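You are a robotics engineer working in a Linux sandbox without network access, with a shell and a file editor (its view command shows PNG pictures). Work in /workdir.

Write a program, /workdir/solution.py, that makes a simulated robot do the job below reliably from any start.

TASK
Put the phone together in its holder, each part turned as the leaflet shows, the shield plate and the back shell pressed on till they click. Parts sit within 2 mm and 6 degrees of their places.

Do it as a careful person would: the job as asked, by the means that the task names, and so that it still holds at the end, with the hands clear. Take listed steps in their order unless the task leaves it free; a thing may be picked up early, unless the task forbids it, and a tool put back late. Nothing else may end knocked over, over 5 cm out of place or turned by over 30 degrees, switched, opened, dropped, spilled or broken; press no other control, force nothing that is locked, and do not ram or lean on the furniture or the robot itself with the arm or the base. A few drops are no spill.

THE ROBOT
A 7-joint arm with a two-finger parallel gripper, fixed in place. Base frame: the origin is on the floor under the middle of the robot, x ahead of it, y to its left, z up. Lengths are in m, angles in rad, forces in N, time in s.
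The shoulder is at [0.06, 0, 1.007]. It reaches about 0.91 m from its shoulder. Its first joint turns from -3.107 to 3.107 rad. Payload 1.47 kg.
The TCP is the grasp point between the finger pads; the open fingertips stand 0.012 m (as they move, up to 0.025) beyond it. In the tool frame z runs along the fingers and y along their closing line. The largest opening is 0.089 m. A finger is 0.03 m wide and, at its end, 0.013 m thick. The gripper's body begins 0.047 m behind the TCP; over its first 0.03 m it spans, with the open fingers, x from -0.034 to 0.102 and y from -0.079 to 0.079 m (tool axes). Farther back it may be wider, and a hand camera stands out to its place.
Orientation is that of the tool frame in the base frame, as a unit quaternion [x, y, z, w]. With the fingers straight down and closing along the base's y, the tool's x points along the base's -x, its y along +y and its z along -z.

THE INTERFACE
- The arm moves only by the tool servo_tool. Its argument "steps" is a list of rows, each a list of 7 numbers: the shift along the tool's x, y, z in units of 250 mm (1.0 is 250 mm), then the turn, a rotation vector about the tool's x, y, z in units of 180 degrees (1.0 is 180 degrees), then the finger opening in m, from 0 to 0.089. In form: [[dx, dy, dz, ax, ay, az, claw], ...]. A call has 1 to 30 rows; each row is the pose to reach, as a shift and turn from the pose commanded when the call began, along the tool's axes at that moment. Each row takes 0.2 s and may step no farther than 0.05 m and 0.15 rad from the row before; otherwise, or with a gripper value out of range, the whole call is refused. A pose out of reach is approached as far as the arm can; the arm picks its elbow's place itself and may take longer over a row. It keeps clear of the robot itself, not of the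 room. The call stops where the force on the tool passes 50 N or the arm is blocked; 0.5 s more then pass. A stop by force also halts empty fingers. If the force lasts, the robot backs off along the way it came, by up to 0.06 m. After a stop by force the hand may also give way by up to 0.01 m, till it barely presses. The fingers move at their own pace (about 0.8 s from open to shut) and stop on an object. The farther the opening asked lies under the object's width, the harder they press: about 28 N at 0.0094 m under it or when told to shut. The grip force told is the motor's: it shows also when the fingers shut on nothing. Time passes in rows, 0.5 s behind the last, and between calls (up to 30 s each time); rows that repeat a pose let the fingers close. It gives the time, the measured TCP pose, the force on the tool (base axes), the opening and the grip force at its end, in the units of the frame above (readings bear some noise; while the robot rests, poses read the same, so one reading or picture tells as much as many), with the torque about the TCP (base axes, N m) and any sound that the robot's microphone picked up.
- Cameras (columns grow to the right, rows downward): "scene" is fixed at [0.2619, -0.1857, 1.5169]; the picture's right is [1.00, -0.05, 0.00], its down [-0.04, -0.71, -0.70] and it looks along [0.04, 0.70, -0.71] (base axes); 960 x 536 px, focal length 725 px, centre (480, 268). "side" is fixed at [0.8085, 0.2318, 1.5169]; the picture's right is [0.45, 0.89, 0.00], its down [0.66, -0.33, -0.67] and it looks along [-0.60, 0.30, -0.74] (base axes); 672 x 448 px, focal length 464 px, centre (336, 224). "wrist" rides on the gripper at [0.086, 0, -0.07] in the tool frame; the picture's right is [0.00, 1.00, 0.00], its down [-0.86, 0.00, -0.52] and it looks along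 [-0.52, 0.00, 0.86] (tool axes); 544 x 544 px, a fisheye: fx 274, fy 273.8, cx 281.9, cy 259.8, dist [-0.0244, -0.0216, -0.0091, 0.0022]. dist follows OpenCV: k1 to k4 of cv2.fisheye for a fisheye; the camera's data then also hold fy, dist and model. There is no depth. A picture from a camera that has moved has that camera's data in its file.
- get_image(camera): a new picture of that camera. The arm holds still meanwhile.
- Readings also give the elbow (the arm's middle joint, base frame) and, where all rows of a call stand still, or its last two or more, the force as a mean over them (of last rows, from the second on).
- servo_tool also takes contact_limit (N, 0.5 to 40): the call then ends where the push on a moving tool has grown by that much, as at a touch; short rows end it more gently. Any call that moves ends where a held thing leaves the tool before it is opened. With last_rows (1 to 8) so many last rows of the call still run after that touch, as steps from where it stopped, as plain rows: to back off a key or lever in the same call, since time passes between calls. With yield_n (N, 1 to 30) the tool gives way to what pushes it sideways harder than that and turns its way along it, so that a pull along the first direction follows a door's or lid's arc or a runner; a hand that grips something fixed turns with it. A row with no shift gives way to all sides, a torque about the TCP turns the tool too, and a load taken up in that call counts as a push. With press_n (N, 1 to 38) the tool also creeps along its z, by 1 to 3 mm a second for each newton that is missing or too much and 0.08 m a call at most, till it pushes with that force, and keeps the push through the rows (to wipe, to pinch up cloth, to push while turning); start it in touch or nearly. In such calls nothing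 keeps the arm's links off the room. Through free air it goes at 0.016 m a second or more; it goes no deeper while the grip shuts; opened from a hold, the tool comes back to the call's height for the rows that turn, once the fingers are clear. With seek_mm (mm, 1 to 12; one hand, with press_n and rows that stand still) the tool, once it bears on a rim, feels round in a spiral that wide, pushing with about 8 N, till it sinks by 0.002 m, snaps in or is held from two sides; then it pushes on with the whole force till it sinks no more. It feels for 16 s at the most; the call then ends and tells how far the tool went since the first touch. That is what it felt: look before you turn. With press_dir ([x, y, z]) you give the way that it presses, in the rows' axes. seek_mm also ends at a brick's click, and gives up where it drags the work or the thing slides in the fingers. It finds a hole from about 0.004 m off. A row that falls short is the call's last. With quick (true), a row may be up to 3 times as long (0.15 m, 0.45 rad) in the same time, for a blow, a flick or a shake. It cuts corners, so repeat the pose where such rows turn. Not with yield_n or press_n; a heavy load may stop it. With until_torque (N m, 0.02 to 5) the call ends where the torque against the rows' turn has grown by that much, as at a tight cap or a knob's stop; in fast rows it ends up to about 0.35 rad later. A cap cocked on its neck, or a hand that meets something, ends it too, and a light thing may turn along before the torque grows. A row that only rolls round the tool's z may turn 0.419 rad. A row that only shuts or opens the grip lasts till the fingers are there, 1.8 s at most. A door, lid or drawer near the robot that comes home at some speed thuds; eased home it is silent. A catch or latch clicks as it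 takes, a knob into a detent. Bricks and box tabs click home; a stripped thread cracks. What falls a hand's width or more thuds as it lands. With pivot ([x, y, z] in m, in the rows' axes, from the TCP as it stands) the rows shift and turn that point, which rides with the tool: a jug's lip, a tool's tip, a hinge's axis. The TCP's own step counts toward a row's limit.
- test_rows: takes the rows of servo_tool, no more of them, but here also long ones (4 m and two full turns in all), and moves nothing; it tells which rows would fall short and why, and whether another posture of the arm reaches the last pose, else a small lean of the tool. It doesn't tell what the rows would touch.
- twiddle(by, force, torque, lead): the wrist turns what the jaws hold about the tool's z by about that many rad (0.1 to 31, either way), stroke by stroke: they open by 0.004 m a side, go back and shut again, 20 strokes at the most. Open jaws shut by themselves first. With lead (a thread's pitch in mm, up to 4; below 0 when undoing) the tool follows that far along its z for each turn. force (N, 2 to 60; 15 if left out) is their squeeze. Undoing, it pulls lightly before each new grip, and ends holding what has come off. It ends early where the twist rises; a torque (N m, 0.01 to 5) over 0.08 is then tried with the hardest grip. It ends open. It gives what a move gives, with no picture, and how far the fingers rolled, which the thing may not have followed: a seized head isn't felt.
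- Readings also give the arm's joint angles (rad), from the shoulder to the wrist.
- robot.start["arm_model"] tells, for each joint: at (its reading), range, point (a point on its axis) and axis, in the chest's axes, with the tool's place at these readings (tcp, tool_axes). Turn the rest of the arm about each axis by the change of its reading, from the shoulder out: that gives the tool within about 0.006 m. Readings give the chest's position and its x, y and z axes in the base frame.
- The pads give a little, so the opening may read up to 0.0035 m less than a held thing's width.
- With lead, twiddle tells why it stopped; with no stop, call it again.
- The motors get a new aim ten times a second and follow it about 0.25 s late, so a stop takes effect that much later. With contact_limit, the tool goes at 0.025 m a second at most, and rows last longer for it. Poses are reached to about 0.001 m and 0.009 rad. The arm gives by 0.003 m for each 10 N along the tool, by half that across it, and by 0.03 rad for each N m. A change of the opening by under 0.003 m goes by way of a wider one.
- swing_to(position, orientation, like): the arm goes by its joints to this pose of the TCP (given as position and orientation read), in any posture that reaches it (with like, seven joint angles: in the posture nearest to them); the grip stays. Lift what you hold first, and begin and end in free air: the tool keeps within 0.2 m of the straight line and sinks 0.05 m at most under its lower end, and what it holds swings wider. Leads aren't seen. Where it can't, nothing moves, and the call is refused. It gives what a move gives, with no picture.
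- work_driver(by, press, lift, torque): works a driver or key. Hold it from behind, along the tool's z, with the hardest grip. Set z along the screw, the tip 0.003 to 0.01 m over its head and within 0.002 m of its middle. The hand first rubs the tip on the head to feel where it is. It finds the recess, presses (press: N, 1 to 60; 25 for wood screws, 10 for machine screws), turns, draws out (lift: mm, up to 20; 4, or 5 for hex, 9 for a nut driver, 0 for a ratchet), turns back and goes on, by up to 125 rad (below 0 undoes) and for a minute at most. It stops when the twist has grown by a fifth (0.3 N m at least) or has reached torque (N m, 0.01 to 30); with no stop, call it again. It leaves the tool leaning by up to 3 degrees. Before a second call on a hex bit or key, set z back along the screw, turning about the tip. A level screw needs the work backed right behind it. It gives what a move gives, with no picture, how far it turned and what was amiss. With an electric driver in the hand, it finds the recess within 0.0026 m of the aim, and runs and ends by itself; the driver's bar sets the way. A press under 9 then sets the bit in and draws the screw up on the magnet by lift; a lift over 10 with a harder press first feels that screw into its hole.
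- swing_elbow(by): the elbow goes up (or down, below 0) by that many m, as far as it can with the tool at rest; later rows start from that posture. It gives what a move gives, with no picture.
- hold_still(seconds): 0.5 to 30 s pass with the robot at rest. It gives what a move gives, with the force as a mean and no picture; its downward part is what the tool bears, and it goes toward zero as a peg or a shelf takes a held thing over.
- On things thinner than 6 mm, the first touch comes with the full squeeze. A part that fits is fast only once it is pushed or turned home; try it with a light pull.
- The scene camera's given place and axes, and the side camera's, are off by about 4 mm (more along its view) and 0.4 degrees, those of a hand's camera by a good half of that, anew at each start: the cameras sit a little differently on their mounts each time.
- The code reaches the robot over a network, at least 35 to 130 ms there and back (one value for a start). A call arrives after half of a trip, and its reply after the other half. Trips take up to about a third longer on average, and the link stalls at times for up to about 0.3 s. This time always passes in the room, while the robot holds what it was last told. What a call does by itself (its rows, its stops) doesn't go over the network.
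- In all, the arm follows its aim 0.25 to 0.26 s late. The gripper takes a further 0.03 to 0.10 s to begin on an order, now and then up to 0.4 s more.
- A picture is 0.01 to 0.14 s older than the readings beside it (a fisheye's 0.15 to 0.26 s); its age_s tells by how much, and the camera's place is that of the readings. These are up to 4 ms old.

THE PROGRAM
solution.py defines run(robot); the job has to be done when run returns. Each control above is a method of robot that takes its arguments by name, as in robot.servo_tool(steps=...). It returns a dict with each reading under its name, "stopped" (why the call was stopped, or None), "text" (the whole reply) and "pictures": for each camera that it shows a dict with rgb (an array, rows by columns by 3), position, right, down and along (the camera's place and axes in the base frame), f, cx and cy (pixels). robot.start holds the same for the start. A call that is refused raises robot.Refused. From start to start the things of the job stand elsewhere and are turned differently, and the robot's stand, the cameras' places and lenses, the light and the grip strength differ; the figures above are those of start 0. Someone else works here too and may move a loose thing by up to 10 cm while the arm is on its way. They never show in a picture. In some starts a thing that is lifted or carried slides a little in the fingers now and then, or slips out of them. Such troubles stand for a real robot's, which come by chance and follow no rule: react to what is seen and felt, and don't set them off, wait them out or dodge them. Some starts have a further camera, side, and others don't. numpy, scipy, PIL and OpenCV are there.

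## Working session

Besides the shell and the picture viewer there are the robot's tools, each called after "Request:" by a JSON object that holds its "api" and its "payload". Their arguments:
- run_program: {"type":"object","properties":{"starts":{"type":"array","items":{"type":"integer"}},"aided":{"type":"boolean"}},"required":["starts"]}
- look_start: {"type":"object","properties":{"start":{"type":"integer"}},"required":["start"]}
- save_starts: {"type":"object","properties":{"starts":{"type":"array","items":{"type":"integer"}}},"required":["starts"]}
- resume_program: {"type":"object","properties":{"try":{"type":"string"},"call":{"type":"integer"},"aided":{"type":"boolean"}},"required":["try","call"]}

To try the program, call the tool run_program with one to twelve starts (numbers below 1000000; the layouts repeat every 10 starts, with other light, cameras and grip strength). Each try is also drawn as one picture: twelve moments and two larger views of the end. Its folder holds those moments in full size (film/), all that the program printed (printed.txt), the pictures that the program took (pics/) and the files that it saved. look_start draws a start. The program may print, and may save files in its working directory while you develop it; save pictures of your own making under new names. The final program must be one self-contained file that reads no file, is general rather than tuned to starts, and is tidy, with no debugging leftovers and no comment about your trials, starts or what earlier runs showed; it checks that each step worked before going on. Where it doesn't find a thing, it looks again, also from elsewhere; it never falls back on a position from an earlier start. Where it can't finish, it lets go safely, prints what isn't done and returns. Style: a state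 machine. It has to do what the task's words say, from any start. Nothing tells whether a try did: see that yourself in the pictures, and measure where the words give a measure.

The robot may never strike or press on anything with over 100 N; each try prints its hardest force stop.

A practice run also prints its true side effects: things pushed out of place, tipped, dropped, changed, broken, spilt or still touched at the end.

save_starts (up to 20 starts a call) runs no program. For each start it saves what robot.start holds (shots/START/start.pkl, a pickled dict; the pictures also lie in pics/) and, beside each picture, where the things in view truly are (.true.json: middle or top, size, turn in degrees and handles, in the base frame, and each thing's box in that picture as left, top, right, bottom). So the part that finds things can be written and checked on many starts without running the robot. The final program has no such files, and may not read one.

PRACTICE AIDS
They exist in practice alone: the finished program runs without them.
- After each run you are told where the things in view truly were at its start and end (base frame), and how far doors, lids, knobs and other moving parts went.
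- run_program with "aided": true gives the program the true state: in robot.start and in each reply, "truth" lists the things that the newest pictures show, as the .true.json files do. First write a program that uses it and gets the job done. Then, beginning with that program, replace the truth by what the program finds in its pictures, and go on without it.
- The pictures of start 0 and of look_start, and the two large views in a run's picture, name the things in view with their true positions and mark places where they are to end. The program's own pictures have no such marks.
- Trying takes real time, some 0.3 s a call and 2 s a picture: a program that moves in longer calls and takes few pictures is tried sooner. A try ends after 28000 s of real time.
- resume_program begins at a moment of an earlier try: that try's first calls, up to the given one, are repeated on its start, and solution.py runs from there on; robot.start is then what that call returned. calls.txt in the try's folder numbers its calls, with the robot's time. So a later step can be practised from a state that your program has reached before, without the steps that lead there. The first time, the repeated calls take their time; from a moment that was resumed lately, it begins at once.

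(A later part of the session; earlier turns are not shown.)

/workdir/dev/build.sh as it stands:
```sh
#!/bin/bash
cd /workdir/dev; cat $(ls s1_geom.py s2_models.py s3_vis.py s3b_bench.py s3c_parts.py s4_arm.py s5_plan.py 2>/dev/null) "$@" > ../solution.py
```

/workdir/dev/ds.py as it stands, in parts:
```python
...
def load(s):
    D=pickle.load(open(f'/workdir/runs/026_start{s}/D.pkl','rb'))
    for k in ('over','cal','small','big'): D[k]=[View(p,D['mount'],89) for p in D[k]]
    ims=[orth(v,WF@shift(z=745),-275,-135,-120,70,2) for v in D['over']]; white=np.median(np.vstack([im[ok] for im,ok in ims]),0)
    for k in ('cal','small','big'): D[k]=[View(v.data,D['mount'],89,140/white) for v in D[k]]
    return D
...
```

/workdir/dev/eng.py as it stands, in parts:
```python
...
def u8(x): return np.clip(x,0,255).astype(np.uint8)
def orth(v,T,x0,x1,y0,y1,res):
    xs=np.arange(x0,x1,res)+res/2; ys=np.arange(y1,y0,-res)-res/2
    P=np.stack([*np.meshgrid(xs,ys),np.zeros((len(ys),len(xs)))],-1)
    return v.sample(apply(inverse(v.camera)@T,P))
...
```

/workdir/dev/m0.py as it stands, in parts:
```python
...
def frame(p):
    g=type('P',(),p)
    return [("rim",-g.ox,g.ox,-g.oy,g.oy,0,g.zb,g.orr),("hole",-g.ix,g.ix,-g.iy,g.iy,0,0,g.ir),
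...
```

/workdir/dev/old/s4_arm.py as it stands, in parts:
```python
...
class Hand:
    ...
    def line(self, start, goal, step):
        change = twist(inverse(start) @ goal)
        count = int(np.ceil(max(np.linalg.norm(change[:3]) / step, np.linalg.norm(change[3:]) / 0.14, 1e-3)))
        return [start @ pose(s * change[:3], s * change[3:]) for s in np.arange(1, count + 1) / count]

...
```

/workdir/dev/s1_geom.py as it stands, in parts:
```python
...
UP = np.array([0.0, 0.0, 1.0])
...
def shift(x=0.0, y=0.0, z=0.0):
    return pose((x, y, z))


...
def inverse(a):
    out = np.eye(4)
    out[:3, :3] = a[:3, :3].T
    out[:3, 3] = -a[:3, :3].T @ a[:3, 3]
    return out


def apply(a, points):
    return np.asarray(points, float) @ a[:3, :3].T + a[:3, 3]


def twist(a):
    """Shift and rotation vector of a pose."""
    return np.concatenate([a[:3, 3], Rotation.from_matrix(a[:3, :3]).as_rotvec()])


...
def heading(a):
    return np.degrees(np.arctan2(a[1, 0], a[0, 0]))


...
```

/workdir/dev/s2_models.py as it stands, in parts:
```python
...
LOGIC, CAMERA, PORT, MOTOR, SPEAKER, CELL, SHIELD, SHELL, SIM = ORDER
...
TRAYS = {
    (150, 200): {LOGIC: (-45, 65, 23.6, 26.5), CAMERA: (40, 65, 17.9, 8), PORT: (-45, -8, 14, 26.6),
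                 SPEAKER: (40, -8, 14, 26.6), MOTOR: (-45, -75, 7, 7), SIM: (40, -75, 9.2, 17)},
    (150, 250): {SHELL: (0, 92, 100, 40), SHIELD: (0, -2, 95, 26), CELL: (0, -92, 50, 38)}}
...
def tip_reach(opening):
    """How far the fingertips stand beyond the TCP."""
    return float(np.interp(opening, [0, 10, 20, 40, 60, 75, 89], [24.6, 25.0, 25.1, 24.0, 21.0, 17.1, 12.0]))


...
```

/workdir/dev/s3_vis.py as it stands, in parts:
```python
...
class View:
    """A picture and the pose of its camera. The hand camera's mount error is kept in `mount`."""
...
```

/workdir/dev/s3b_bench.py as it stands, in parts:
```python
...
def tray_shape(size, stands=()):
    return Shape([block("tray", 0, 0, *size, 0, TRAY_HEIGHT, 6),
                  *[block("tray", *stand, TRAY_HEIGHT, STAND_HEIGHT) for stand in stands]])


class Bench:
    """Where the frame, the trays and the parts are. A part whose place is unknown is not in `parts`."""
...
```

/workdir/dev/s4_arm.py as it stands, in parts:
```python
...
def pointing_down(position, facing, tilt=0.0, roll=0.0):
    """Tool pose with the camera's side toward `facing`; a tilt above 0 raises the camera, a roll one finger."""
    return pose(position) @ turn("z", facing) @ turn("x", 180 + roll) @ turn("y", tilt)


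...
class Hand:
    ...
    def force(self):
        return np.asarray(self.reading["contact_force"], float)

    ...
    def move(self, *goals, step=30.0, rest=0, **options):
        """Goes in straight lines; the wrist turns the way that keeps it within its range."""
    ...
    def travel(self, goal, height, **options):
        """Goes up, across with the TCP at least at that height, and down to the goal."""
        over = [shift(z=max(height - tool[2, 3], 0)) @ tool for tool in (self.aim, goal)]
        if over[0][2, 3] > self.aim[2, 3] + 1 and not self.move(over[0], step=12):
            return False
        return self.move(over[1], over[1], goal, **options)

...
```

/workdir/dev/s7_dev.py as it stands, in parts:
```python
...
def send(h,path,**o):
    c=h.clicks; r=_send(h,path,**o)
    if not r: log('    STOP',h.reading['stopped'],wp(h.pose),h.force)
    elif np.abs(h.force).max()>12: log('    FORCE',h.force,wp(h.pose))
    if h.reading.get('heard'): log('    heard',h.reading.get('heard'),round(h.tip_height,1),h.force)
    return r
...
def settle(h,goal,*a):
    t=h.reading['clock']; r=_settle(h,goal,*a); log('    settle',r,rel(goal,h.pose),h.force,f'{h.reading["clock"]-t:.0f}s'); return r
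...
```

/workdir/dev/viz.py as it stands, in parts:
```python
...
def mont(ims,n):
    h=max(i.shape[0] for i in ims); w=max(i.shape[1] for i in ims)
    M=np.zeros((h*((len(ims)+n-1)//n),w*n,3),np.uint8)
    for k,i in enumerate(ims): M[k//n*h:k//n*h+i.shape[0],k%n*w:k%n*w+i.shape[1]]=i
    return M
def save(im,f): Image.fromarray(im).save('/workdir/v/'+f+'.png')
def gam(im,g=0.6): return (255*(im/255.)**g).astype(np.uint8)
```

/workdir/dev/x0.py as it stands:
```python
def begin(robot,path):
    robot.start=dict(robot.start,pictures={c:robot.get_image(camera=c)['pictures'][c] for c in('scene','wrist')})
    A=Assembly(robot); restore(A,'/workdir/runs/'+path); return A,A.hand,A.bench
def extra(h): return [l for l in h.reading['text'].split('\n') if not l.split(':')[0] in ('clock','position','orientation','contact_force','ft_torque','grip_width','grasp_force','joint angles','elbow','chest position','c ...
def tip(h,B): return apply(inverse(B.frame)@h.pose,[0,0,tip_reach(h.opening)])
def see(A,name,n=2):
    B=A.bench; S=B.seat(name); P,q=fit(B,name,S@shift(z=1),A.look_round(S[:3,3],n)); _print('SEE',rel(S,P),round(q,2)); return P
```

```bash
cd /workdir/dev; grep -A3 "lay_in loud" ../runs/029_start100/log.txt | head -4; head -8 ../runs/030_start42/printed.txt | cut -c1-120; export OMP_NUM_THREADS=1; cat >> eng.py <<'E'
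def lview(run,k):
    d,m,o,g,p=pickle.load(open(f'/workdir/runs/{run}/v{k:03d}.pkl','rb')); v=View(d,m,o,g); v.tool=p; return v
def lsnap(run,call):
    f=sorted(glob.glob(f'/workdir/runs/{run}/s{call:04d}_*.pkl'))[0]; d=pickle.load(open(f,'rb')); b=d['bench']
    B=Bench.__new__(Bench); B.__dict__.update(b); B.trays={z:(tray_shape(z,TRAYS[z].values()),t) for z,t in b['trays'].items()}; return B,d
def rel(A,B): return twist(inverse(A)@B)*[1,1,1,57.3,57.3,57.3]
E
cat > t17.py <<'E'
from eng import *
B,d=lsnap('029_start42',415); ims=[]
for run,ks in (('029_start42',(70,71)),('030_start42',(1,2)),('030_start42',(3,4))):
    for k in ks:
        im,ok=orth(lview(run,k),B.frame@shift(z=8.2),-70,70,-34,34,.22); im=gam(u8(im),.7)
        for x in (-62.48,62.48): cv2.line(im,(int((x+70)/.22),0),(int((x+70)/.22),12),(255,0,0))
        for y in (-26.61,26.61): cv2.line(im,(0,int((y+34)/.22)),(25,int((y+34)/.22)),(255,0,0))
        ims.append(im)
save(mont(ims,2),'a')
E
python3 t17.py
```

```text
lay_in loudspeaker call 391 pic 67 t646
    fit 1 (53.4,-6.9,87.1|-1/1) q0.29 [ 0.01  0.   -0.34 -0.17  0.29 -0.52]
    settle True [-0.14 -0.26 -0.04  0.04  0.08 -0.05] [0.2 0.6 0.1] 14s
    grip 24.9 -> 24.9 0.1N tip 777.3 [0.4 0.4 0.2]
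  [-0.64  0.43 11.58] [-0.28  0.57  0.2 ] [ 0.   -0.01 -0.02] ['mean force: [-0.08, 0.21, -0.35]']
  [-0.57  0.22 10.18] [ 0.35 -0.35 -0.1 ] [-0.01 -0.01  0.04] ['mean force: [-0.19, 0.03, -0.07]']
  [-0.57  0.36  9.28] [-0.28  0.   -0.2 ] [-0.02 -0.02 -0.02] ['mean force: [0.13, 0.2, 0.28]']
  [-0.57  0.36  9.38] [-0.85  0.14  0.3 ] [ 0.02  0.01 -0.05] ['mean force: [0.46, 0.12, 0.11]']
  [-0.71  0.5   8.78] [-0.49  0.5   0.5 ] [ 0.01 -0.01 -0.01] ['mean force: [-0.02, 0.06, 0.66]']
  [-0.64  0.57  8.68] [0.08 1.34 2.3 ] [-0.02 -0.03  0.01] ['mean force: [-0.2, -0.13, 2.23]']
  [-0.71  0.65  8.58] [-0.   -0.14  4.4 ] [-0.04  0.01 -0.02] ['mean force: [-0.16, -1.19, 4.6]']
  [-0.78  0.72  8.58] [-0.57 -1.27  4.6 ] [-0.01  0.03 -0.04] ['mean force: [-0.18, -0.52, 4.31]']
```

View /workdir/v/a.png

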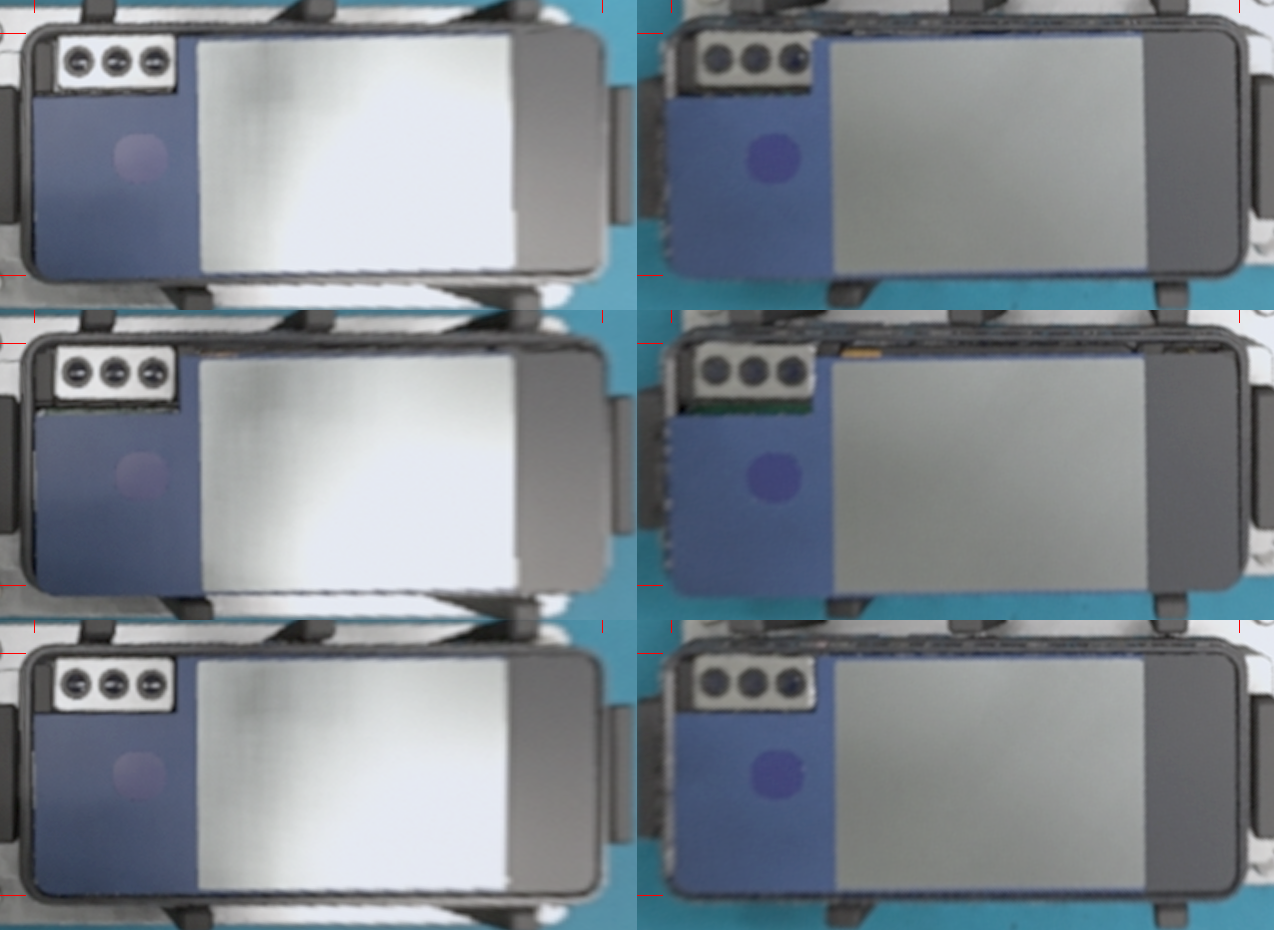

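```bash
cd /workdir/dev; cat > x1.py <<'E'
def run(robot):
    A,h,B=begin(robot,'029_start42/s0415_press.pkl'); F=B.frame
    def press(x,y,force,show=True,look=True):
        h.claw=0; G=pointing_down(apply(F,[x,y,11.5+tip_reach(0)]),heading(F)+180); o=f'P{x},{y}:'
        h.travel(shift(z=10)@G,A.cruise); h.move(G,step=3); h.settle(G,.3,.5,8)
        def note(): return f' {tip(h,B)[2]:.1f}/{h.reading.get("mean force",h.force)[2]:.1f}'+('*'+str(h.reading['heard']) if h.reading.get('heard') else '')
        for k in range(14):
            h.send([shift(z=-.7)@h.aim]*3); o+=note()
            if h.force[2]>force: break
        o+=' UP'
        for k in range(6):
            h.send([shift(z=1)@h.aim]*3); o+=note()
            if h.force[2]<.5 and k>1: break
        h.move(shift(z=10)@G); _print(o+note() if show else '')
        if look: see(A,SHIELD)
    press(0,0,4.5,0); press(0,0,14); press(0,0,6); press(-45,-8,6,look=False); press(45,0,6); press(0,0,6)
E
./build.sh s6_main.py s7_dev.py x0.py x1.py
```

```text
(no output)
```

Request:
{"api": "resume_program", "payload": {"try": "029_start42", "call": 415}}

```text
start 42: the program ran to its end; ended at 894 s after 193 calls; force stops 0; side effects: none; picture: runs/031_start42/film.png
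truly, at the start (base frame, m): logic board middle [0.134, 0.672, 0.755], turned -45.0 degrees; camera block middle [0.131, 0.603, 0.748], turned -73.0 degrees; port board middle [0.082, 0.62, 0.755], turned -45.0 degrees; coin motor middle [0.094, 0.578, 0.747], turned -44.0 degrees; small loudspeaker middle [0.143, 0.56, 0.755], turned -45.0 degrees; pouch cell middle [0.346, 0.234, 0.756], turned -48.0 degrees; sim carrier middle [0.057, 0.545, 0.746], turned -47.0 degrees; shield plate middle [0.403, 0.307, 0.755], turned -53.0 degrees; back shell middle [0.473, 0.359, 0.756], turned -45.0 degrees; empty phone frame middle [0.283, 0.467, 0.772], turned -45.0 degrees; leaflet middle [0.396, 0.708, 0.873], turned -47.0 degrees
truly, at the end (base frame, m): logic board middle [0.246, 0.494, 0.774], turned -46.0 degrees; camera block middle [0.265, 0.512, 0.774], turned -46.0 degrees; pouch cell middle [0.288, 0.461, 0.773], turned -45.0 degrees; sim carrier middle [0.057, 0.545, 0.746], turned -47.0 degrees; shield plate middle [0.282, 0.466, 0.776], turned -44.0 degrees; back shell middle [0.473, 0.359, 0.756], turned -45.0 degrees; empty phone frame middle [0.283, 0.467, 0.772], turned -45.0 degrees; leaflet middle [0.396, 0.708, 0.873], turned -47.0 degrees

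SEE [-0.05 -2.44  1.25 -1.45  0.26  0.76] 0.43
P0,0: 10.8/0.2 9.8/-0.1 9.6/-0.4 8.9/0.7 8.8/2.0 8.5/2.5 8.3/4.9 8.4/4.2 8.3/6.9 8.3/7.0 8.3/7.8 8.1/10.3 8.1/10.8 8.0/12.8 UP 8.0/12.5 8.1/10.9 8.2/5.9 8.3/4.0 8.3/2.7 8.4/1.0 22.9/0.5
SEE [-0.56 -1.47  0.8  -2.    0.11  0.61] 0.43
P0,0: 10.3/0.2 10.4/-0.1 9.3/0.0 9.4/0.0 8.6/0.3 8.4/1.8 8.3/2.5 8.3/3.0 8.2/4.4 8.1/6.2 UP 8.2/4.9 8.3/2.8 8.6/1.3 8.7/0.0 22.8/0.2
SEE [-0.58 -1.48  1.13 -1.92  0.41  0.74] 0.44
P-45,-8: 11.9/0.1 10.7/-0.0 9.7/0.0 9.8/0.1 9.0/0.2 9.0/0.2 8.6/1.4 8.5/4.7 8.5/4.8 8.4/6.9 UP 8.4/6.1 8.4/4.8 8.5/3.4 8.7/0.9 9.7/-0.2 10.7/0.2 22.8/-0.1
P45,0: 11.5/0.2 10.4/-0.1 10.4/0.5 9.4/-0.3 8.4/0.4 8.4/0.1 8.1/4.2 8.1/4.1 8.1/5.6 8.0/7.6 UP 8.0/6.9 8.1/4.3 8.6/0.9 21.9/-0.3
SEE [-0.61 -0.91  1.01 -1.14  0.27  0.65] 0.46
P0,0: 10.6/-0.1 9.0/0.0 8.5/0.5 8.5/0.9 8.5/0.8 8.4/2.4 8.3/5.1 8.1/6.3 UP 8.2/4.4 8.2/3.5 8.4/1.1 21.5/-0.4
SEE [-0.16 -1.23  1.   -1.87  0.37  0.61] 0.44
```

```bash
cd /workdir/dev; cat > x1.py <<'E'
def run(robot):
    A,h,B=begin(robot,'029_start42/s0415_press.pkl'); F=B.frame
    def note(): return f' {tip(h,B)[2]:.1f}/{h.reading.get("mean force",h.force)[2]:.1f}'+('*'+str(h.reading['heard']) if h.reading.get('heard') else '')
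    def rub(x,y,wig,force):
        h.claw=0; G=pointing_down(apply(F,[x,y,10.5+tip_reach(0)]),heading(F)+180); o=f'R{x},{y}:'
        h.travel(shift(z=8)@G,A.cruise-8); h.move(G,step=3); 
        h.send([h.aim]*4,press_n=2.5); o+=note()+str(tip(h,B)[:2]); o+=f' aim-pose {rel(h.aim,h.pose)[:3]}'
        for dx,dy in wig:
            h.aim=h.pose; h.send([shift(*(F[:3,:3]@[dx*k/3,dy*k/3,0]))@h.aim for k in (1,2,3)],press_n=2.5); o+=note()+f'({tip(h,B)[0]-x:.1f},{tip(h,B)[1]-y:.1f})'
        h.aim=h.pose; h.send([h.aim]*6,press_n=force); o+=' F'+note()
        h.aim=h.pose; h.send([shift(z=6)@h.aim]*2); _print(o+' UP'+note(),h.reading['clock'])
    W=[(0,1.5),(0,-3),(0,1.5),(1.5,0),(-3,0),(1.5,0)]
    rub(-38,-4,W,5); rub(38,0,W,5); see(A,SHIELD); rub(0,0,[],8);  rub(0,0,W,8); see(A,SHIELD); rub(-45,-8,[],5); rub(45,0,[],5); rub(0,0,[],25); see(A,SHIELD)
    _print(h.reading['text'][-300:])
E
./build.sh s6_main.py s7_dev.py x0.py x1.py
```

```text
(no output)
```

Request:
{"api": "resume_program", "payload": {"try": "029_start42", "call": 415}}

```text
start 42: the program ran to its end; ended at 767 s after 82 calls; force stops 0; side effects: none; picture: runs/032_start42/film.png
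truly, at the start (base frame, m): logic board middle [0.134, 0.672, 0.755], turned -45.0 degrees; camera block middle [0.131, 0.603, 0.748], turned -73.0 degrees; port board middle [0.082, 0.62, 0.755], turned -45.0 degrees; coin motor middle [0.094, 0.578, 0.747], turned -44.0 degrees; small loudspeaker middle [0.143, 0.56, 0.755], turned -45.0 degrees; pouch cell middle [0.346, 0.234, 0.756], turned -48.0 degrees; sim carrier middle [0.057, 0.545, 0.746], turned -47.0 degrees; shield plate middle [0.403, 0.307, 0.755], turned -53.0 degrees; back shell middle [0.473, 0.359, 0.756], turned -45.0 degrees; empty phone frame middle [0.283, 0.467, 0.772], turned -45.0 degrees; leaflet middle [0.396, 0.708, 0.873], turned -47.0 degrees
truly, at the end (base frame, m): camera block middle [0.266, 0.513, 0.774], turned -45.0 degrees; pouch cell middle [0.288, 0.462, 0.773], turned -45.0 degrees; sim carrier middle [0.057, 0.545, 0.746], turned -47.0 degrees; shield plate middle [0.283, 0.467, 0.776], turned -45.0 degrees; back shell middle [0.473, 0.359, 0.756], turned -45.0 degrees; empty phone frame middle [0.283, 0.467, 0.772], turned -45.0 degrees; leaflet middle [0.396, 0.708, 0.873], turned -47.0 degrees
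R-38,-4: 9.1/1.4[-37.96  -6.05] aim-pose [-0.02 -2.11  1.42] 9.3/2.5(0.3,-0.8) 9.2/1.6(0.2,-3.6) 9.1/4.0(0.1,-3.2) 9.4/0.5(2.0,-2.8) 9.4/2.4(0.1,-2.1) 9.4/3.0(-0.1,-1.9) F 9.3/4.8 UP 13.0/-1.1 662.7
R38,0: 9.3/2.5[39.2   0.95] aim-pose [-1.33  1.01  1.22] 9.2/3.3(1.2,1.4) 9.0/1.9(1.3,-1.4) 8.2/2.6*snap(0.9,0.7) 8.1/3.0(1.2,0.6) 8.0/3.9(1.2,0.7) 8.0/3.9(0.9,-0.1) F 7.9/4.7 UP 12.3/-0.4 677.0
SEE [-0.67  0.45  0.89 -1.86  0.44 -0.11] 0.51
R0,0: 8.1/2.2[ 0.43 -0.22] aim-pose [-0.44 -0.11  2.42] F 8.1/7.7 UP 9.7/0.4*pop 700.6
R0,0: 7.8/2.6[0.08 0.7 ] aim-pose [-0.09  0.81  2.72] 8.0/4.0(0.1,1.7) 8.0/2.0(0.3,0.2) 7.9/3.8(0.3,-0.0) 8.3/0.6(1.5,0.3) 8.2/2.3(-0.4,1.0) 8.1/3.3(-0.8,0.7) F 8.0/7.3 UP 9.7/-0.6 715.3
SEE [-0.12 -0.02  1.   -1.43  0.47 -0.42] 0.51
R-45,-8: 7.9/2.9[-44.14  -7.98] aim-pose [-0.79 -0.06  2.62] F 8.0/4.4 UP 11.3/0.1 739.1
R45,0: 7.9/2.4[45.63  1.16] aim-pose [-0.63  1.05  2.62] F 7.8/4.8 UP 12.0/0.4 747.1
R0,0: 8.1/2.4[0.05 0.49] aim-pose [-0.09  0.67  2.42] F 7.5/21.9 UP 7.6/15.8 754.7
SEE [-0.62  0.53  1.02 -1.95  0.49 -0.45] 0.54
02, 0.01]
grip_width: 0.0888
grasp_force: 0.0
joint angles: [1.0, 0.358, 0.182, 2.1, -0.093, 0.698, 1.161]
elbow: [0.1334, 0.1308, 1.262]
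joints allow a turn about the tool's z of: [2.618, -4.887]
chest position: [-0.0, -0.0001, 1.0069]
chest axes: [[1.0, 0.0, 0.0], [0.0, 1.0, 0.0], [0.0, 0.0, 1.0]]
```

```bash
cd /workdir && ls dev && wc -l dev/s*.py
```

```text
P_camera.pkl
P_cell.pkl
P_logic.pkl
P_motor.pkl
P_port.pkl
P_shell.pkl
P_shield.pkl
P_sim.pkl
P_speaker.pkl
base.py
build.sh
cal.pkl
cal8.pkl
ds.py
eng.py
ex1.py
ex10.py
ex11.py
ex12.py
ex13.py
ex14.py
ex15.py
ex16.py
ex17.py
ex18.py
ex19.py
ex2.py
ex3.py
ex4.py
ex5.py
ex6.py
ex7.py
ex8.py
ex9.py
exc.py
fitm.py
frameP.pkl
m0.py
o1.txt
o2.txt
old
s1_geom.py
s2_models.py
s3_vis.py
s3b_bench.py
s3c_parts.py
s4_arm.py
s5_plan.py
s6_main.py
s7_dev.py
sheet.py
t1.py
t10.py
t11.py
t12.py
t13.py
t14.py
t15.py
t16.py
t17.py
t2.py
t3.py
t4.py
t4b.py
t5.py
t6.py
t7.py
t8.py
t9.py
tru.py
viz.py
x0.py
x1.py
  184 dev/s1_geom.py
  114 dev/s2_models.py
  220 dev/s3_vis.py
  114 dev/s3b_bench.py
  229 dev/s3c_parts.py
  134 dev/s4_arm.py
  172 dev/s5_plan.py
  365 dev/s6_main.py
   75 dev/s7_dev.py
   10 dev/sheet.py
 1617 total
```

```bash
cd /workdir/dev && cat s6_main.py
```

```text
# ---------------------------------------------------------------------------- the job

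OVERVIEWS = [(70, 40, 330, 15), (160, 70, 300, 15), (-20, 40, 330, 15), (-110, 40, 330, 15)]
FRAME_VIEWS = [(150, 90, 90, -20), (150, 10, 120, 0), (75, 50, 120, 0), (70, 0, 150, 30), (-15, 10, 120, 0),
               (-15, 70, 120, 0), (-90, 50, 120, 0)]
TRAY_VIEWS = {(150, 200): [(side, 50, 150) for side in (-135, -45, 45, 135)],
              (150, 250): [(side, 60, 170) for side in (100, 10, -80)]}
MOST_VISITS = {"find_bench": 3, "calibrate": 3, "search": 8, "inspect": 40, "press": 4, "push_home": 3}


class Assembly:
    """The state machine: each state is a method that does one step and returns the next state."""

    def __init__(self, robot):
        self.hand = Hand(robot)
        self.left = list(ORDER)
        self.visits = collections.Counter()
        self.wide_views = [View(robot.start["pictures"]["scene"]),
                           View(robot.start["pictures"]["wrist"], opening=self.hand.opening)]
        self.cruise = self.hand.pose[2, 3]
        self.mat = self.plates = self.bench = self.grip = self.expected = None
        self.failed = []

    @property
    def name(self):
        return self.left[0] if self.left else None

    @property
    def shape(self):
        return SHAPES[self.name]

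    def run(self):
        state = self.find_bench
        while state is not None:
            key = state.__name__, self.name
            self.visits[key] += 1
            if self.visits[key] > MOST_VISITS.get(key[0], 16):
                state = self.finish
            state = state()

    # ------------------------------------------------------------------------ looking

    def look_at(self, target, side, ahead, height, tilt=0.0):
        """A picture from one side of a target; `side` is the wrist's swivel."""
        self.hand.claw = WIDE_OPEN
        self.hand.travel(viewpoint(target, bearing(target) + side, ahead, height, tilt), self.cruise, rest=STILL)
        return self.hand.look()

    def look_round(self, target, count, ahead=55, height=110):
        """Pictures from sides that lie well apart; they are other sides each time."""
        height = max(height, self.bench.frame[2, 3] + 103 - target[2])
        sides = [side for side in range(-150, 151, 10)
                 if roomy(self.bench, viewpoint(target, bearing(target) + side, ahead, height))] or [0]
        wanted = swivel(self.hand.aim) + 40 * (self.visits["search", self.name] % 3)
        chosen = [min(sides, key=lambda side: abs(side - wanted))]
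        while len(chosen) < count:
            chosen.append(max(sides, key=lambda side: min(130, *(abs(wrap(side - other)) for other in chosen))
                              - 0.1 * abs(side - chosen[-1])))
        return [self.look_at(target, side, ahead, height) for side in sorted(chosen, reverse=chosen[0] > chosen[-1])]

    def record(self, name, placed, expected):
        """Notes where a part lies. The camera block looks the same both ways, so it is named as expected."""
        if name == CAMERA and placed[:3, 0] @ expected[:3, 0] < 0:
            placed = flipped(name, placed)
        level = None if self.bench.in_frame(placed) else lies_flat(self.bench, name, placed)
        self.bench.parts[name] = placed if level is None else level

    # ------------------------------------------------------------------------ finding the work

    def find_bench(self):
        """Finds the mat in the wide views, and the holder and the trays on it."""
        self.mat = find_mat(self.wide_views)
        if self.mat is None:
            for side in (120, 40, -40, -120):
                here = self.hand.aim[:3, 3]
                self.hand.move(pointing_down(here, bearing(here) + side, 30), rest=STILL)
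                self.wide_views.append(self.hand.look())
            return self.find_bench
        centre = self.mat[:3, 3]
        for where in OVERVIEWS[:2 * self.visits["find_bench", self.name]]:
            self.wide_views.append(self.look_at(centre, *where))
            self.cruise = centre[2] + 80
        self.plates = find_plates(self.wide_views[2:], self.mat)
        if len(self.plates) < 1 + len(TRAYS):
            return self.find_bench
        samples = [from_above(view, self.plates[size][:3, 3], 50, 2) for view in self.wide_views[2:] for size in TRAYS]
        self.hand.gain = TRAY_GREY / np.median(np.vstack([rgb[clear] for rgb, clear in samples]), 0)
        return self.calibrate

    def calibrate(self):
        """Measures the phone's frame, and with it how the hand camera sits on its mount."""
        rough = self.plates[HOLDER_SIZE] @ shift(z=FRAME_HEIGHT)
        more = 12 * (self.visits["calibrate", self.name] - 1)
        views = [self.look_at(rough[:3, 3], side - more, ahead, height + more, tilt)
                 for side, ahead, height, tilt in FRAME_VIEWS]
        both = [refine(FRAME, guess, views[1::2], (8, 4, 2), (guess, [10, 10, 5, 1e-4, 1e-4, 0.1]))
                for guess in (rough, rough @ turn("z", 180))]
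        frame = min(both, key=lambda found: misfit(found[1]))[0]
        frame, mount, matches = calibrate(FRAME, frame, views)
        if misfit(matches) > FRAME_MISFIT_LIMIT:
            return self.calibrate
        self.hand.mount = mount
        self.bench = Bench(self.mat, pose(frame[:3, 3]) @ turn("z", heading(frame)))
        self.cruise = frame[2, 3] + 48
        return self.survey

    def survey(self):
        """Measures the trays and looks for every part on them."""
        for size, wheres in TRAY_VIEWS.items():
            centre = self.plates[size][:3, 3]
            views = [self.look_at(centre, *where) for where in wheres]
            self.bench.add_tray(size, self.plates[size], views)
            for name in TRAYS[size]:
                placed = locate(self.bench, name, views, centre, 130)
                if placed is not None:
                    self.record(name, placed, self.bench.stands[name])
        return self.next_part

    def next_part(self):
        if not self.left:
            return self.finish
        self.failed = []
        self.expected = self.bench.parts.get(self.name, self.bench.stands[self.name])
        return self.inspect

    def inspect(self):
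        """Measures the part where it is expected, and decides what it needs."""
        bench, name = self.bench, self.name
        centre = apply(self.expected, self.shape.middle)
        views = self.look_round(centre, 2 if lean(self.expected) < 5 else 3)
        placed, left = fit(bench, name, self.expected, views)
        if left > MISFIT_LIMIT[name] or not rests(bench, name, placed):
            placed = locate(bench, name, views, centre, 45)
        if placed is None:
            bench.parts.pop(name, None)
            return self.search
        self.record(name, placed, self.expected)
        self.expected = bench.parts[name]
        if not seated(bench, name):
            return self.pick
        return self.press if name in (SHIELD, SHELL) else self.part_done

    def search(self):
        """Looks for a part that isn't where it should be: round about first, then all over the mat."""
        bench = self.bench
        places = [self.expected, bench.stands[self.name], bench.frame,
                  *[bench.mat @ shift(x, y) for x, y in ((-220, -60), (-220, 60), (0, -80), (220, -60), (220, 60))]]
        centre = np.array([*places[(self.visits["search", self.name] - 1) % len(places)][:2, 3], bench.level])
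        placed = locate(bench, self.name, self.look_round(centre, 4, 50, 160), centre, 125)
        if placed is None:
            return self.search
        self.record(self.name, placed, self.expected)
        self.expected = bench.parts[self.name]
        return self.inspect

    # ------------------------------------------------------------------------ moving a part

    def pick(self):
        """Takes the part, after a last look from above the grip."""
        bench, hand, name = self.bench, self.hand, self.name
        grip = plan_grip(bench, name, self.failed)
        if grip is None:
            return self.finish
        hand.claw = WIDE_OPEN
        hand.travel(shift(z=30) @ grip.tool, self.cruise, rest=STILL)
        planned = bench.parts[name]
        spread = [4, 4, 0.05, 0.002, 0.002, 0.2] if lean(planned) < 1 else [0.5, 0.5, 0.5, 0.02, 0.02, 0.02]
        placed, left = fit(bench, name, planned, [hand.look()], spread)
        moved = np.linalg.norm((placed - planned)[:3, 3])
        if moved > 1.5 or left > MISFIT_LIMIT[name] + 0.4:
            return self.inspect

        hand.claw = grip.opening
        down = (hand.move(grip.tool @ shift(z=-18), step=8, rest=1, contact_limit=8)
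                and hand.move(grip.tool @ shift(z=-2.5), step=3, contact_limit=6)
                and hand.move(grip.tool, step=1, rest=1))
        if down:
            hand.settle(grip.tool, 0.6, 0.3, 8)
            if grip.depth < 4:
                hand.push(-UP, 2.0, 1)
            hand.grip(grip.width - (8 if grip.depth > SURE_DEPTH else 3), 4)
        if not down or not hand.holds(grip.width):
            self.failed.append(grip.tool)
            return self.back_off
        self.grip = grip
        grip.held = (inverse(hand.pose) @ grip.tool @ grip.held)
        grip.held = shift(y=-apply(grip.held, self.shape.middle)[1]) @ grip.held
        if not bench.in_frame(grip.target):
            return self.set_down
        self.measure_held(hand.look(), [2, 2, 0.1, 0.01, 0.01, 0.1])
        return self.insert if name == SIM else self.lay_in

    def measure_held(self, view, spread):
        placed, left = fit(self.bench, self.name, self.hand.pose @ self.grip.held, [view], spread, coarse=True)
        self.grip.held = inverse(self.hand.pose) @ placed
        return left

    def carry(self, goal):
        """Takes the held part to a pose, just clear of all on the way; returns whether it is still held."""
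        hand, grip = self.hand, self.grip
        way = np.linspace(hand.aim[:3, 3], goal[:3, 3], 40)
        reach = round(max(self.shape.size.max() / 2, grip.width / 2 + FINGER_THICK) + 25)
        ground = Relief(self.bench, way.mean(0), np.linalg.norm(way[0] - way[-1]) / 2 + reach, self.name, 2.0)
        lowest = np.vstack([hand_points(grip.width, grip.width), apply(grip.held, self.shape.corners)])
        hang = -min((lowest @ tool[2, :3]).min() for tool in (hand.aim, goal))
        self.bench.parts.pop(self.name, None)
        arrived = hand.travel(goal, ground.at(way, reach).max() + hang + 5, rest=STILL)
        self.expected = hand.pose @ grip.held
        return arrived and hand.holds(grip.width)

    def let_go(self):
        """Opens the fingers a little and draws them back."""
        hand = self.hand
        hand.grip(max(hand.opening, self.grip.width) + 5, 2)
        hand.move(hand.aim @ shift(z=-14), step=5)
        self.grip = None

    def back_off(self):
        """After a grip that failed: frees the fingers and looks again."""
        hand = self.hand
        hand.grip(max(hand.claw, hand.opening + 6), 2)
        hand.move(hand.aim @ shift(z=-20), step=5)
        self.grip = None
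        return self.inspect

    def lost(self):
        """The part has left the fingers: it should lie under them."""
        print(f"The {self.name} slipped out of the fingers.")
        self.grip = None
        middle = apply(self.expected, self.shape.middle)
        below = Relief(self.bench, middle, 3, self.name).heights.max()
        self.expected = pose([*middle[:2], below]) @ turn("z", heading(self.expected))
        self.hand.move(shift(z=15) @ self.hand.aim, step=8)
        return self.inspect

    def set_down(self):
        """Puts the part on a stand, or on a free spot, to take it anew."""
        hand, grip = self.hand, self.grip
        goal = release_pose(Relief(self.bench, grip.target[:3, 3], 150, self.name), self.name, grip, grip.target)
        if not self.carry(shift(z=7) @ goal):
            return self.lost
        if hand.move(goal, step=1.5, contact_limit=3):
            hand.settle(goal, 0.6, 0.6, 6)
        self.let_go()
        self.expected, self.failed = grip.target, []
        return self.inspect

    def lay_in(self):
        """Brings the part over its seat, measures both once more, and lets it go."""
        bench, hand, grip, name = self.bench, self.hand, self.grip, self.name
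        ground = Relief(bench, grip.target[:3, 3], 150, name)
        if not self.carry(shift(z=3) @ release_pose(ground, name, grip, grip.target, 0.9)):
            return self.lost
        view = hand.look()
        self.measure_held(view, [0.15, 0.15, 4, 0.03, 0.03, 0.05])
        frame, _ = refine(FRAME, bench.frame, [view], (1.0,), (bench.frame, [0.2, 0.2, 0.1, 0.001, 0.001, 0.002]),
                          [(self.shape, hand.pose @ grip.held), *bench.things()[2:]])
        goal = release_pose(ground, name, grip, frame @ shift(*SEATS[name]), 0.9)
        hand.move(goal, step=1)
        hand.settle(goal, 0.2, 0.45)
        self.let_go()
        self.expected, self.failed = grip.target, []
        return self.inspect

    def press(self):
        """Presses the plate or the shell on with shut fingers till it clicks."""
        hand, seat = self.hand, self.bench.seat(self.name)
        top = self.shape.size[2] + tip_reach(0)
        hand.claw, clicks = 0.0, hand.clicks
        above = pointing_down(apply(seat, [0, 0, top + 5]), heading(seat) + 180)
        hand.travel(shift(z=10) @ above, self.cruise)
        hand.move(above, step=3)
        hand.push(-UP, 14, 16)
        hand.move(above, step=5)
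        if hand.clicks == clicks:
            return self.inspect
        self.bench.parts[self.name] = seat
        return self.part_done

    # ------------------------------------------------------------------------ the sim carrier

    def nose(self):
        """The middle of the held carrier's front edge, in the frame's axes."""
        return apply(inverse(self.bench.frame) @ self.hand.pose @ self.grip.held, SIM_NOSE)

    def nose_at(self, y, z):
        """The tool pose that holds the carrier level, with its nose at this place before the slot."""
        return self.bench.frame @ pose(np.array([SEATS[SIM][0], y, z]) - SIM_NOSE) @ inverse(self.grip.held)

    def insert(self):
        """Slides the carrier half way into its slot, and feels that the slot bears it."""
        hand, axes = self.hand, self.bench.frame[:3, :3]
        slot = SEATS[SIM][2] + SIM_NOSE[2]
        if not self.carry(self.nose_at(SLOT_WALL - 8, slot + 14)):
            return self.lost
        hand.move(self.nose_at(SLOT_WALL - 4, slot), step=4, rest=STILL)
        self.measure_held(hand.look(), [0.15, 0.15, 4, 0.05, 0.02, 0.05])
        for height in slot + np.array([0, 0.9, -0.6, 0.3, 1.8, -1.2]):
            hand.move(self.nose_at(SLOT_WALL - 2.5, height), step=2)
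            hand.settle(self.nose_at(SLOT_WALL - 1.2, height), 0.35, 0.3, 25)
            before = hand.aim
            hand.send([pose(3.5 * axes[:, 1]) @ before])
            if self.nose()[1] > SLOT_WALL + 1.5 and hand.force @ axes[:, 1] > -2 and self.slide_in(height):
                self.let_go()
                return self.push_home
            hand.move(before, step=3)
            if not hand.holds(self.grip.width):
                self.expected = hand.pose @ self.grip.held
                return self.lost
        self.grip.target = self.bench.stands[SIM]
        return self.set_down

    def slide_in(self, height):
        hand, axes = self.hand, self.bench.frame[:3, :3]
        for _ in range(12):
            error = np.array([SEATS[SIM][0], SIM_LET_GO, height]) - self.nose()
            if error[1] < 0.5 or hand.force @ axes[:, 1] < -5:
                break
            hand.send([pose(axes @ [error[0] / 2, min(error[1], 2), error[2] / 2]) @ hand.aim])
        if self.nose()[1] < SIM_LET_GO - 3:
            return False
        level, lifts = hand.aim, []
        for drop in (0, 1.2, 2.4):
            hand.send([shift(z=-drop) @ level] * 5)
            lifts.append(hand.force[2])
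            if lifts[-1] - lifts[0] > 1.3:
                break
        hand.send([level] * 2)
        return lifts[-1] - lifts[0] > 1.3

    def push_home(self):
        """Pushes the carrier's head with the shut fingers till it stops at the frame."""
        hand, frame = self.hand, self.bench.frame

        def front_at(y):
            return pointing_down(apply(frame, [SEATS[SIM][0], y - FINGER_HALF, tip_reach(0) - 1.5]), heading(frame) + 90)

        hand.move(shift(z=15) @ front_at(SIM_LET_GO - 33), step=4)
        hand.grip(0, 2)
        hand.move(front_at(SIM_LET_GO - 33), step=4)
        hand.settle(front_at(SIM_LET_GO - 30), 0.6, 0.5, 6)
        hand.push(frame[:3, 1], 5 * self.visits["push_home", SIM], 30)
        front = apply(inverse(frame) @ hand.pose, [FINGER_HALF, 0, tip_reach(0)])[1]
        hand.move(front_at(front - 10), shift(z=25) @ front_at(front - 10), step=5)
        if abs(front - (SEATS[SIM][1] + SHAPES[SIM].low[1])) < 0.9:
            return self.part_done
        self.expected = frame @ shift(SEATS[SIM][0], front - SHAPES[SIM].low[1], SEATS[SIM][2])
        return self.push_home if front < SLOT_WALL - 2 else self.search

    # ------------------------------------------------------------------------ ending

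    def part_done(self):
        print(f"The {self.name} is in its place.")
        self.left.pop(0)
        return self.next_part

    def finish(self):
        """Puts down what is held, takes the hand clear and tells what isn't done."""
        hand = self.hand
        hand.travel(shift(z=max(0, self.cruise + 120 - hand.aim[2, 3])) @ hand.aim, self.cruise)
        print("Not done: " + ", ".join(self.left) + "." if self.left else "The phone is put together.")


def run(robot):
    Assembly(robot).run()
```

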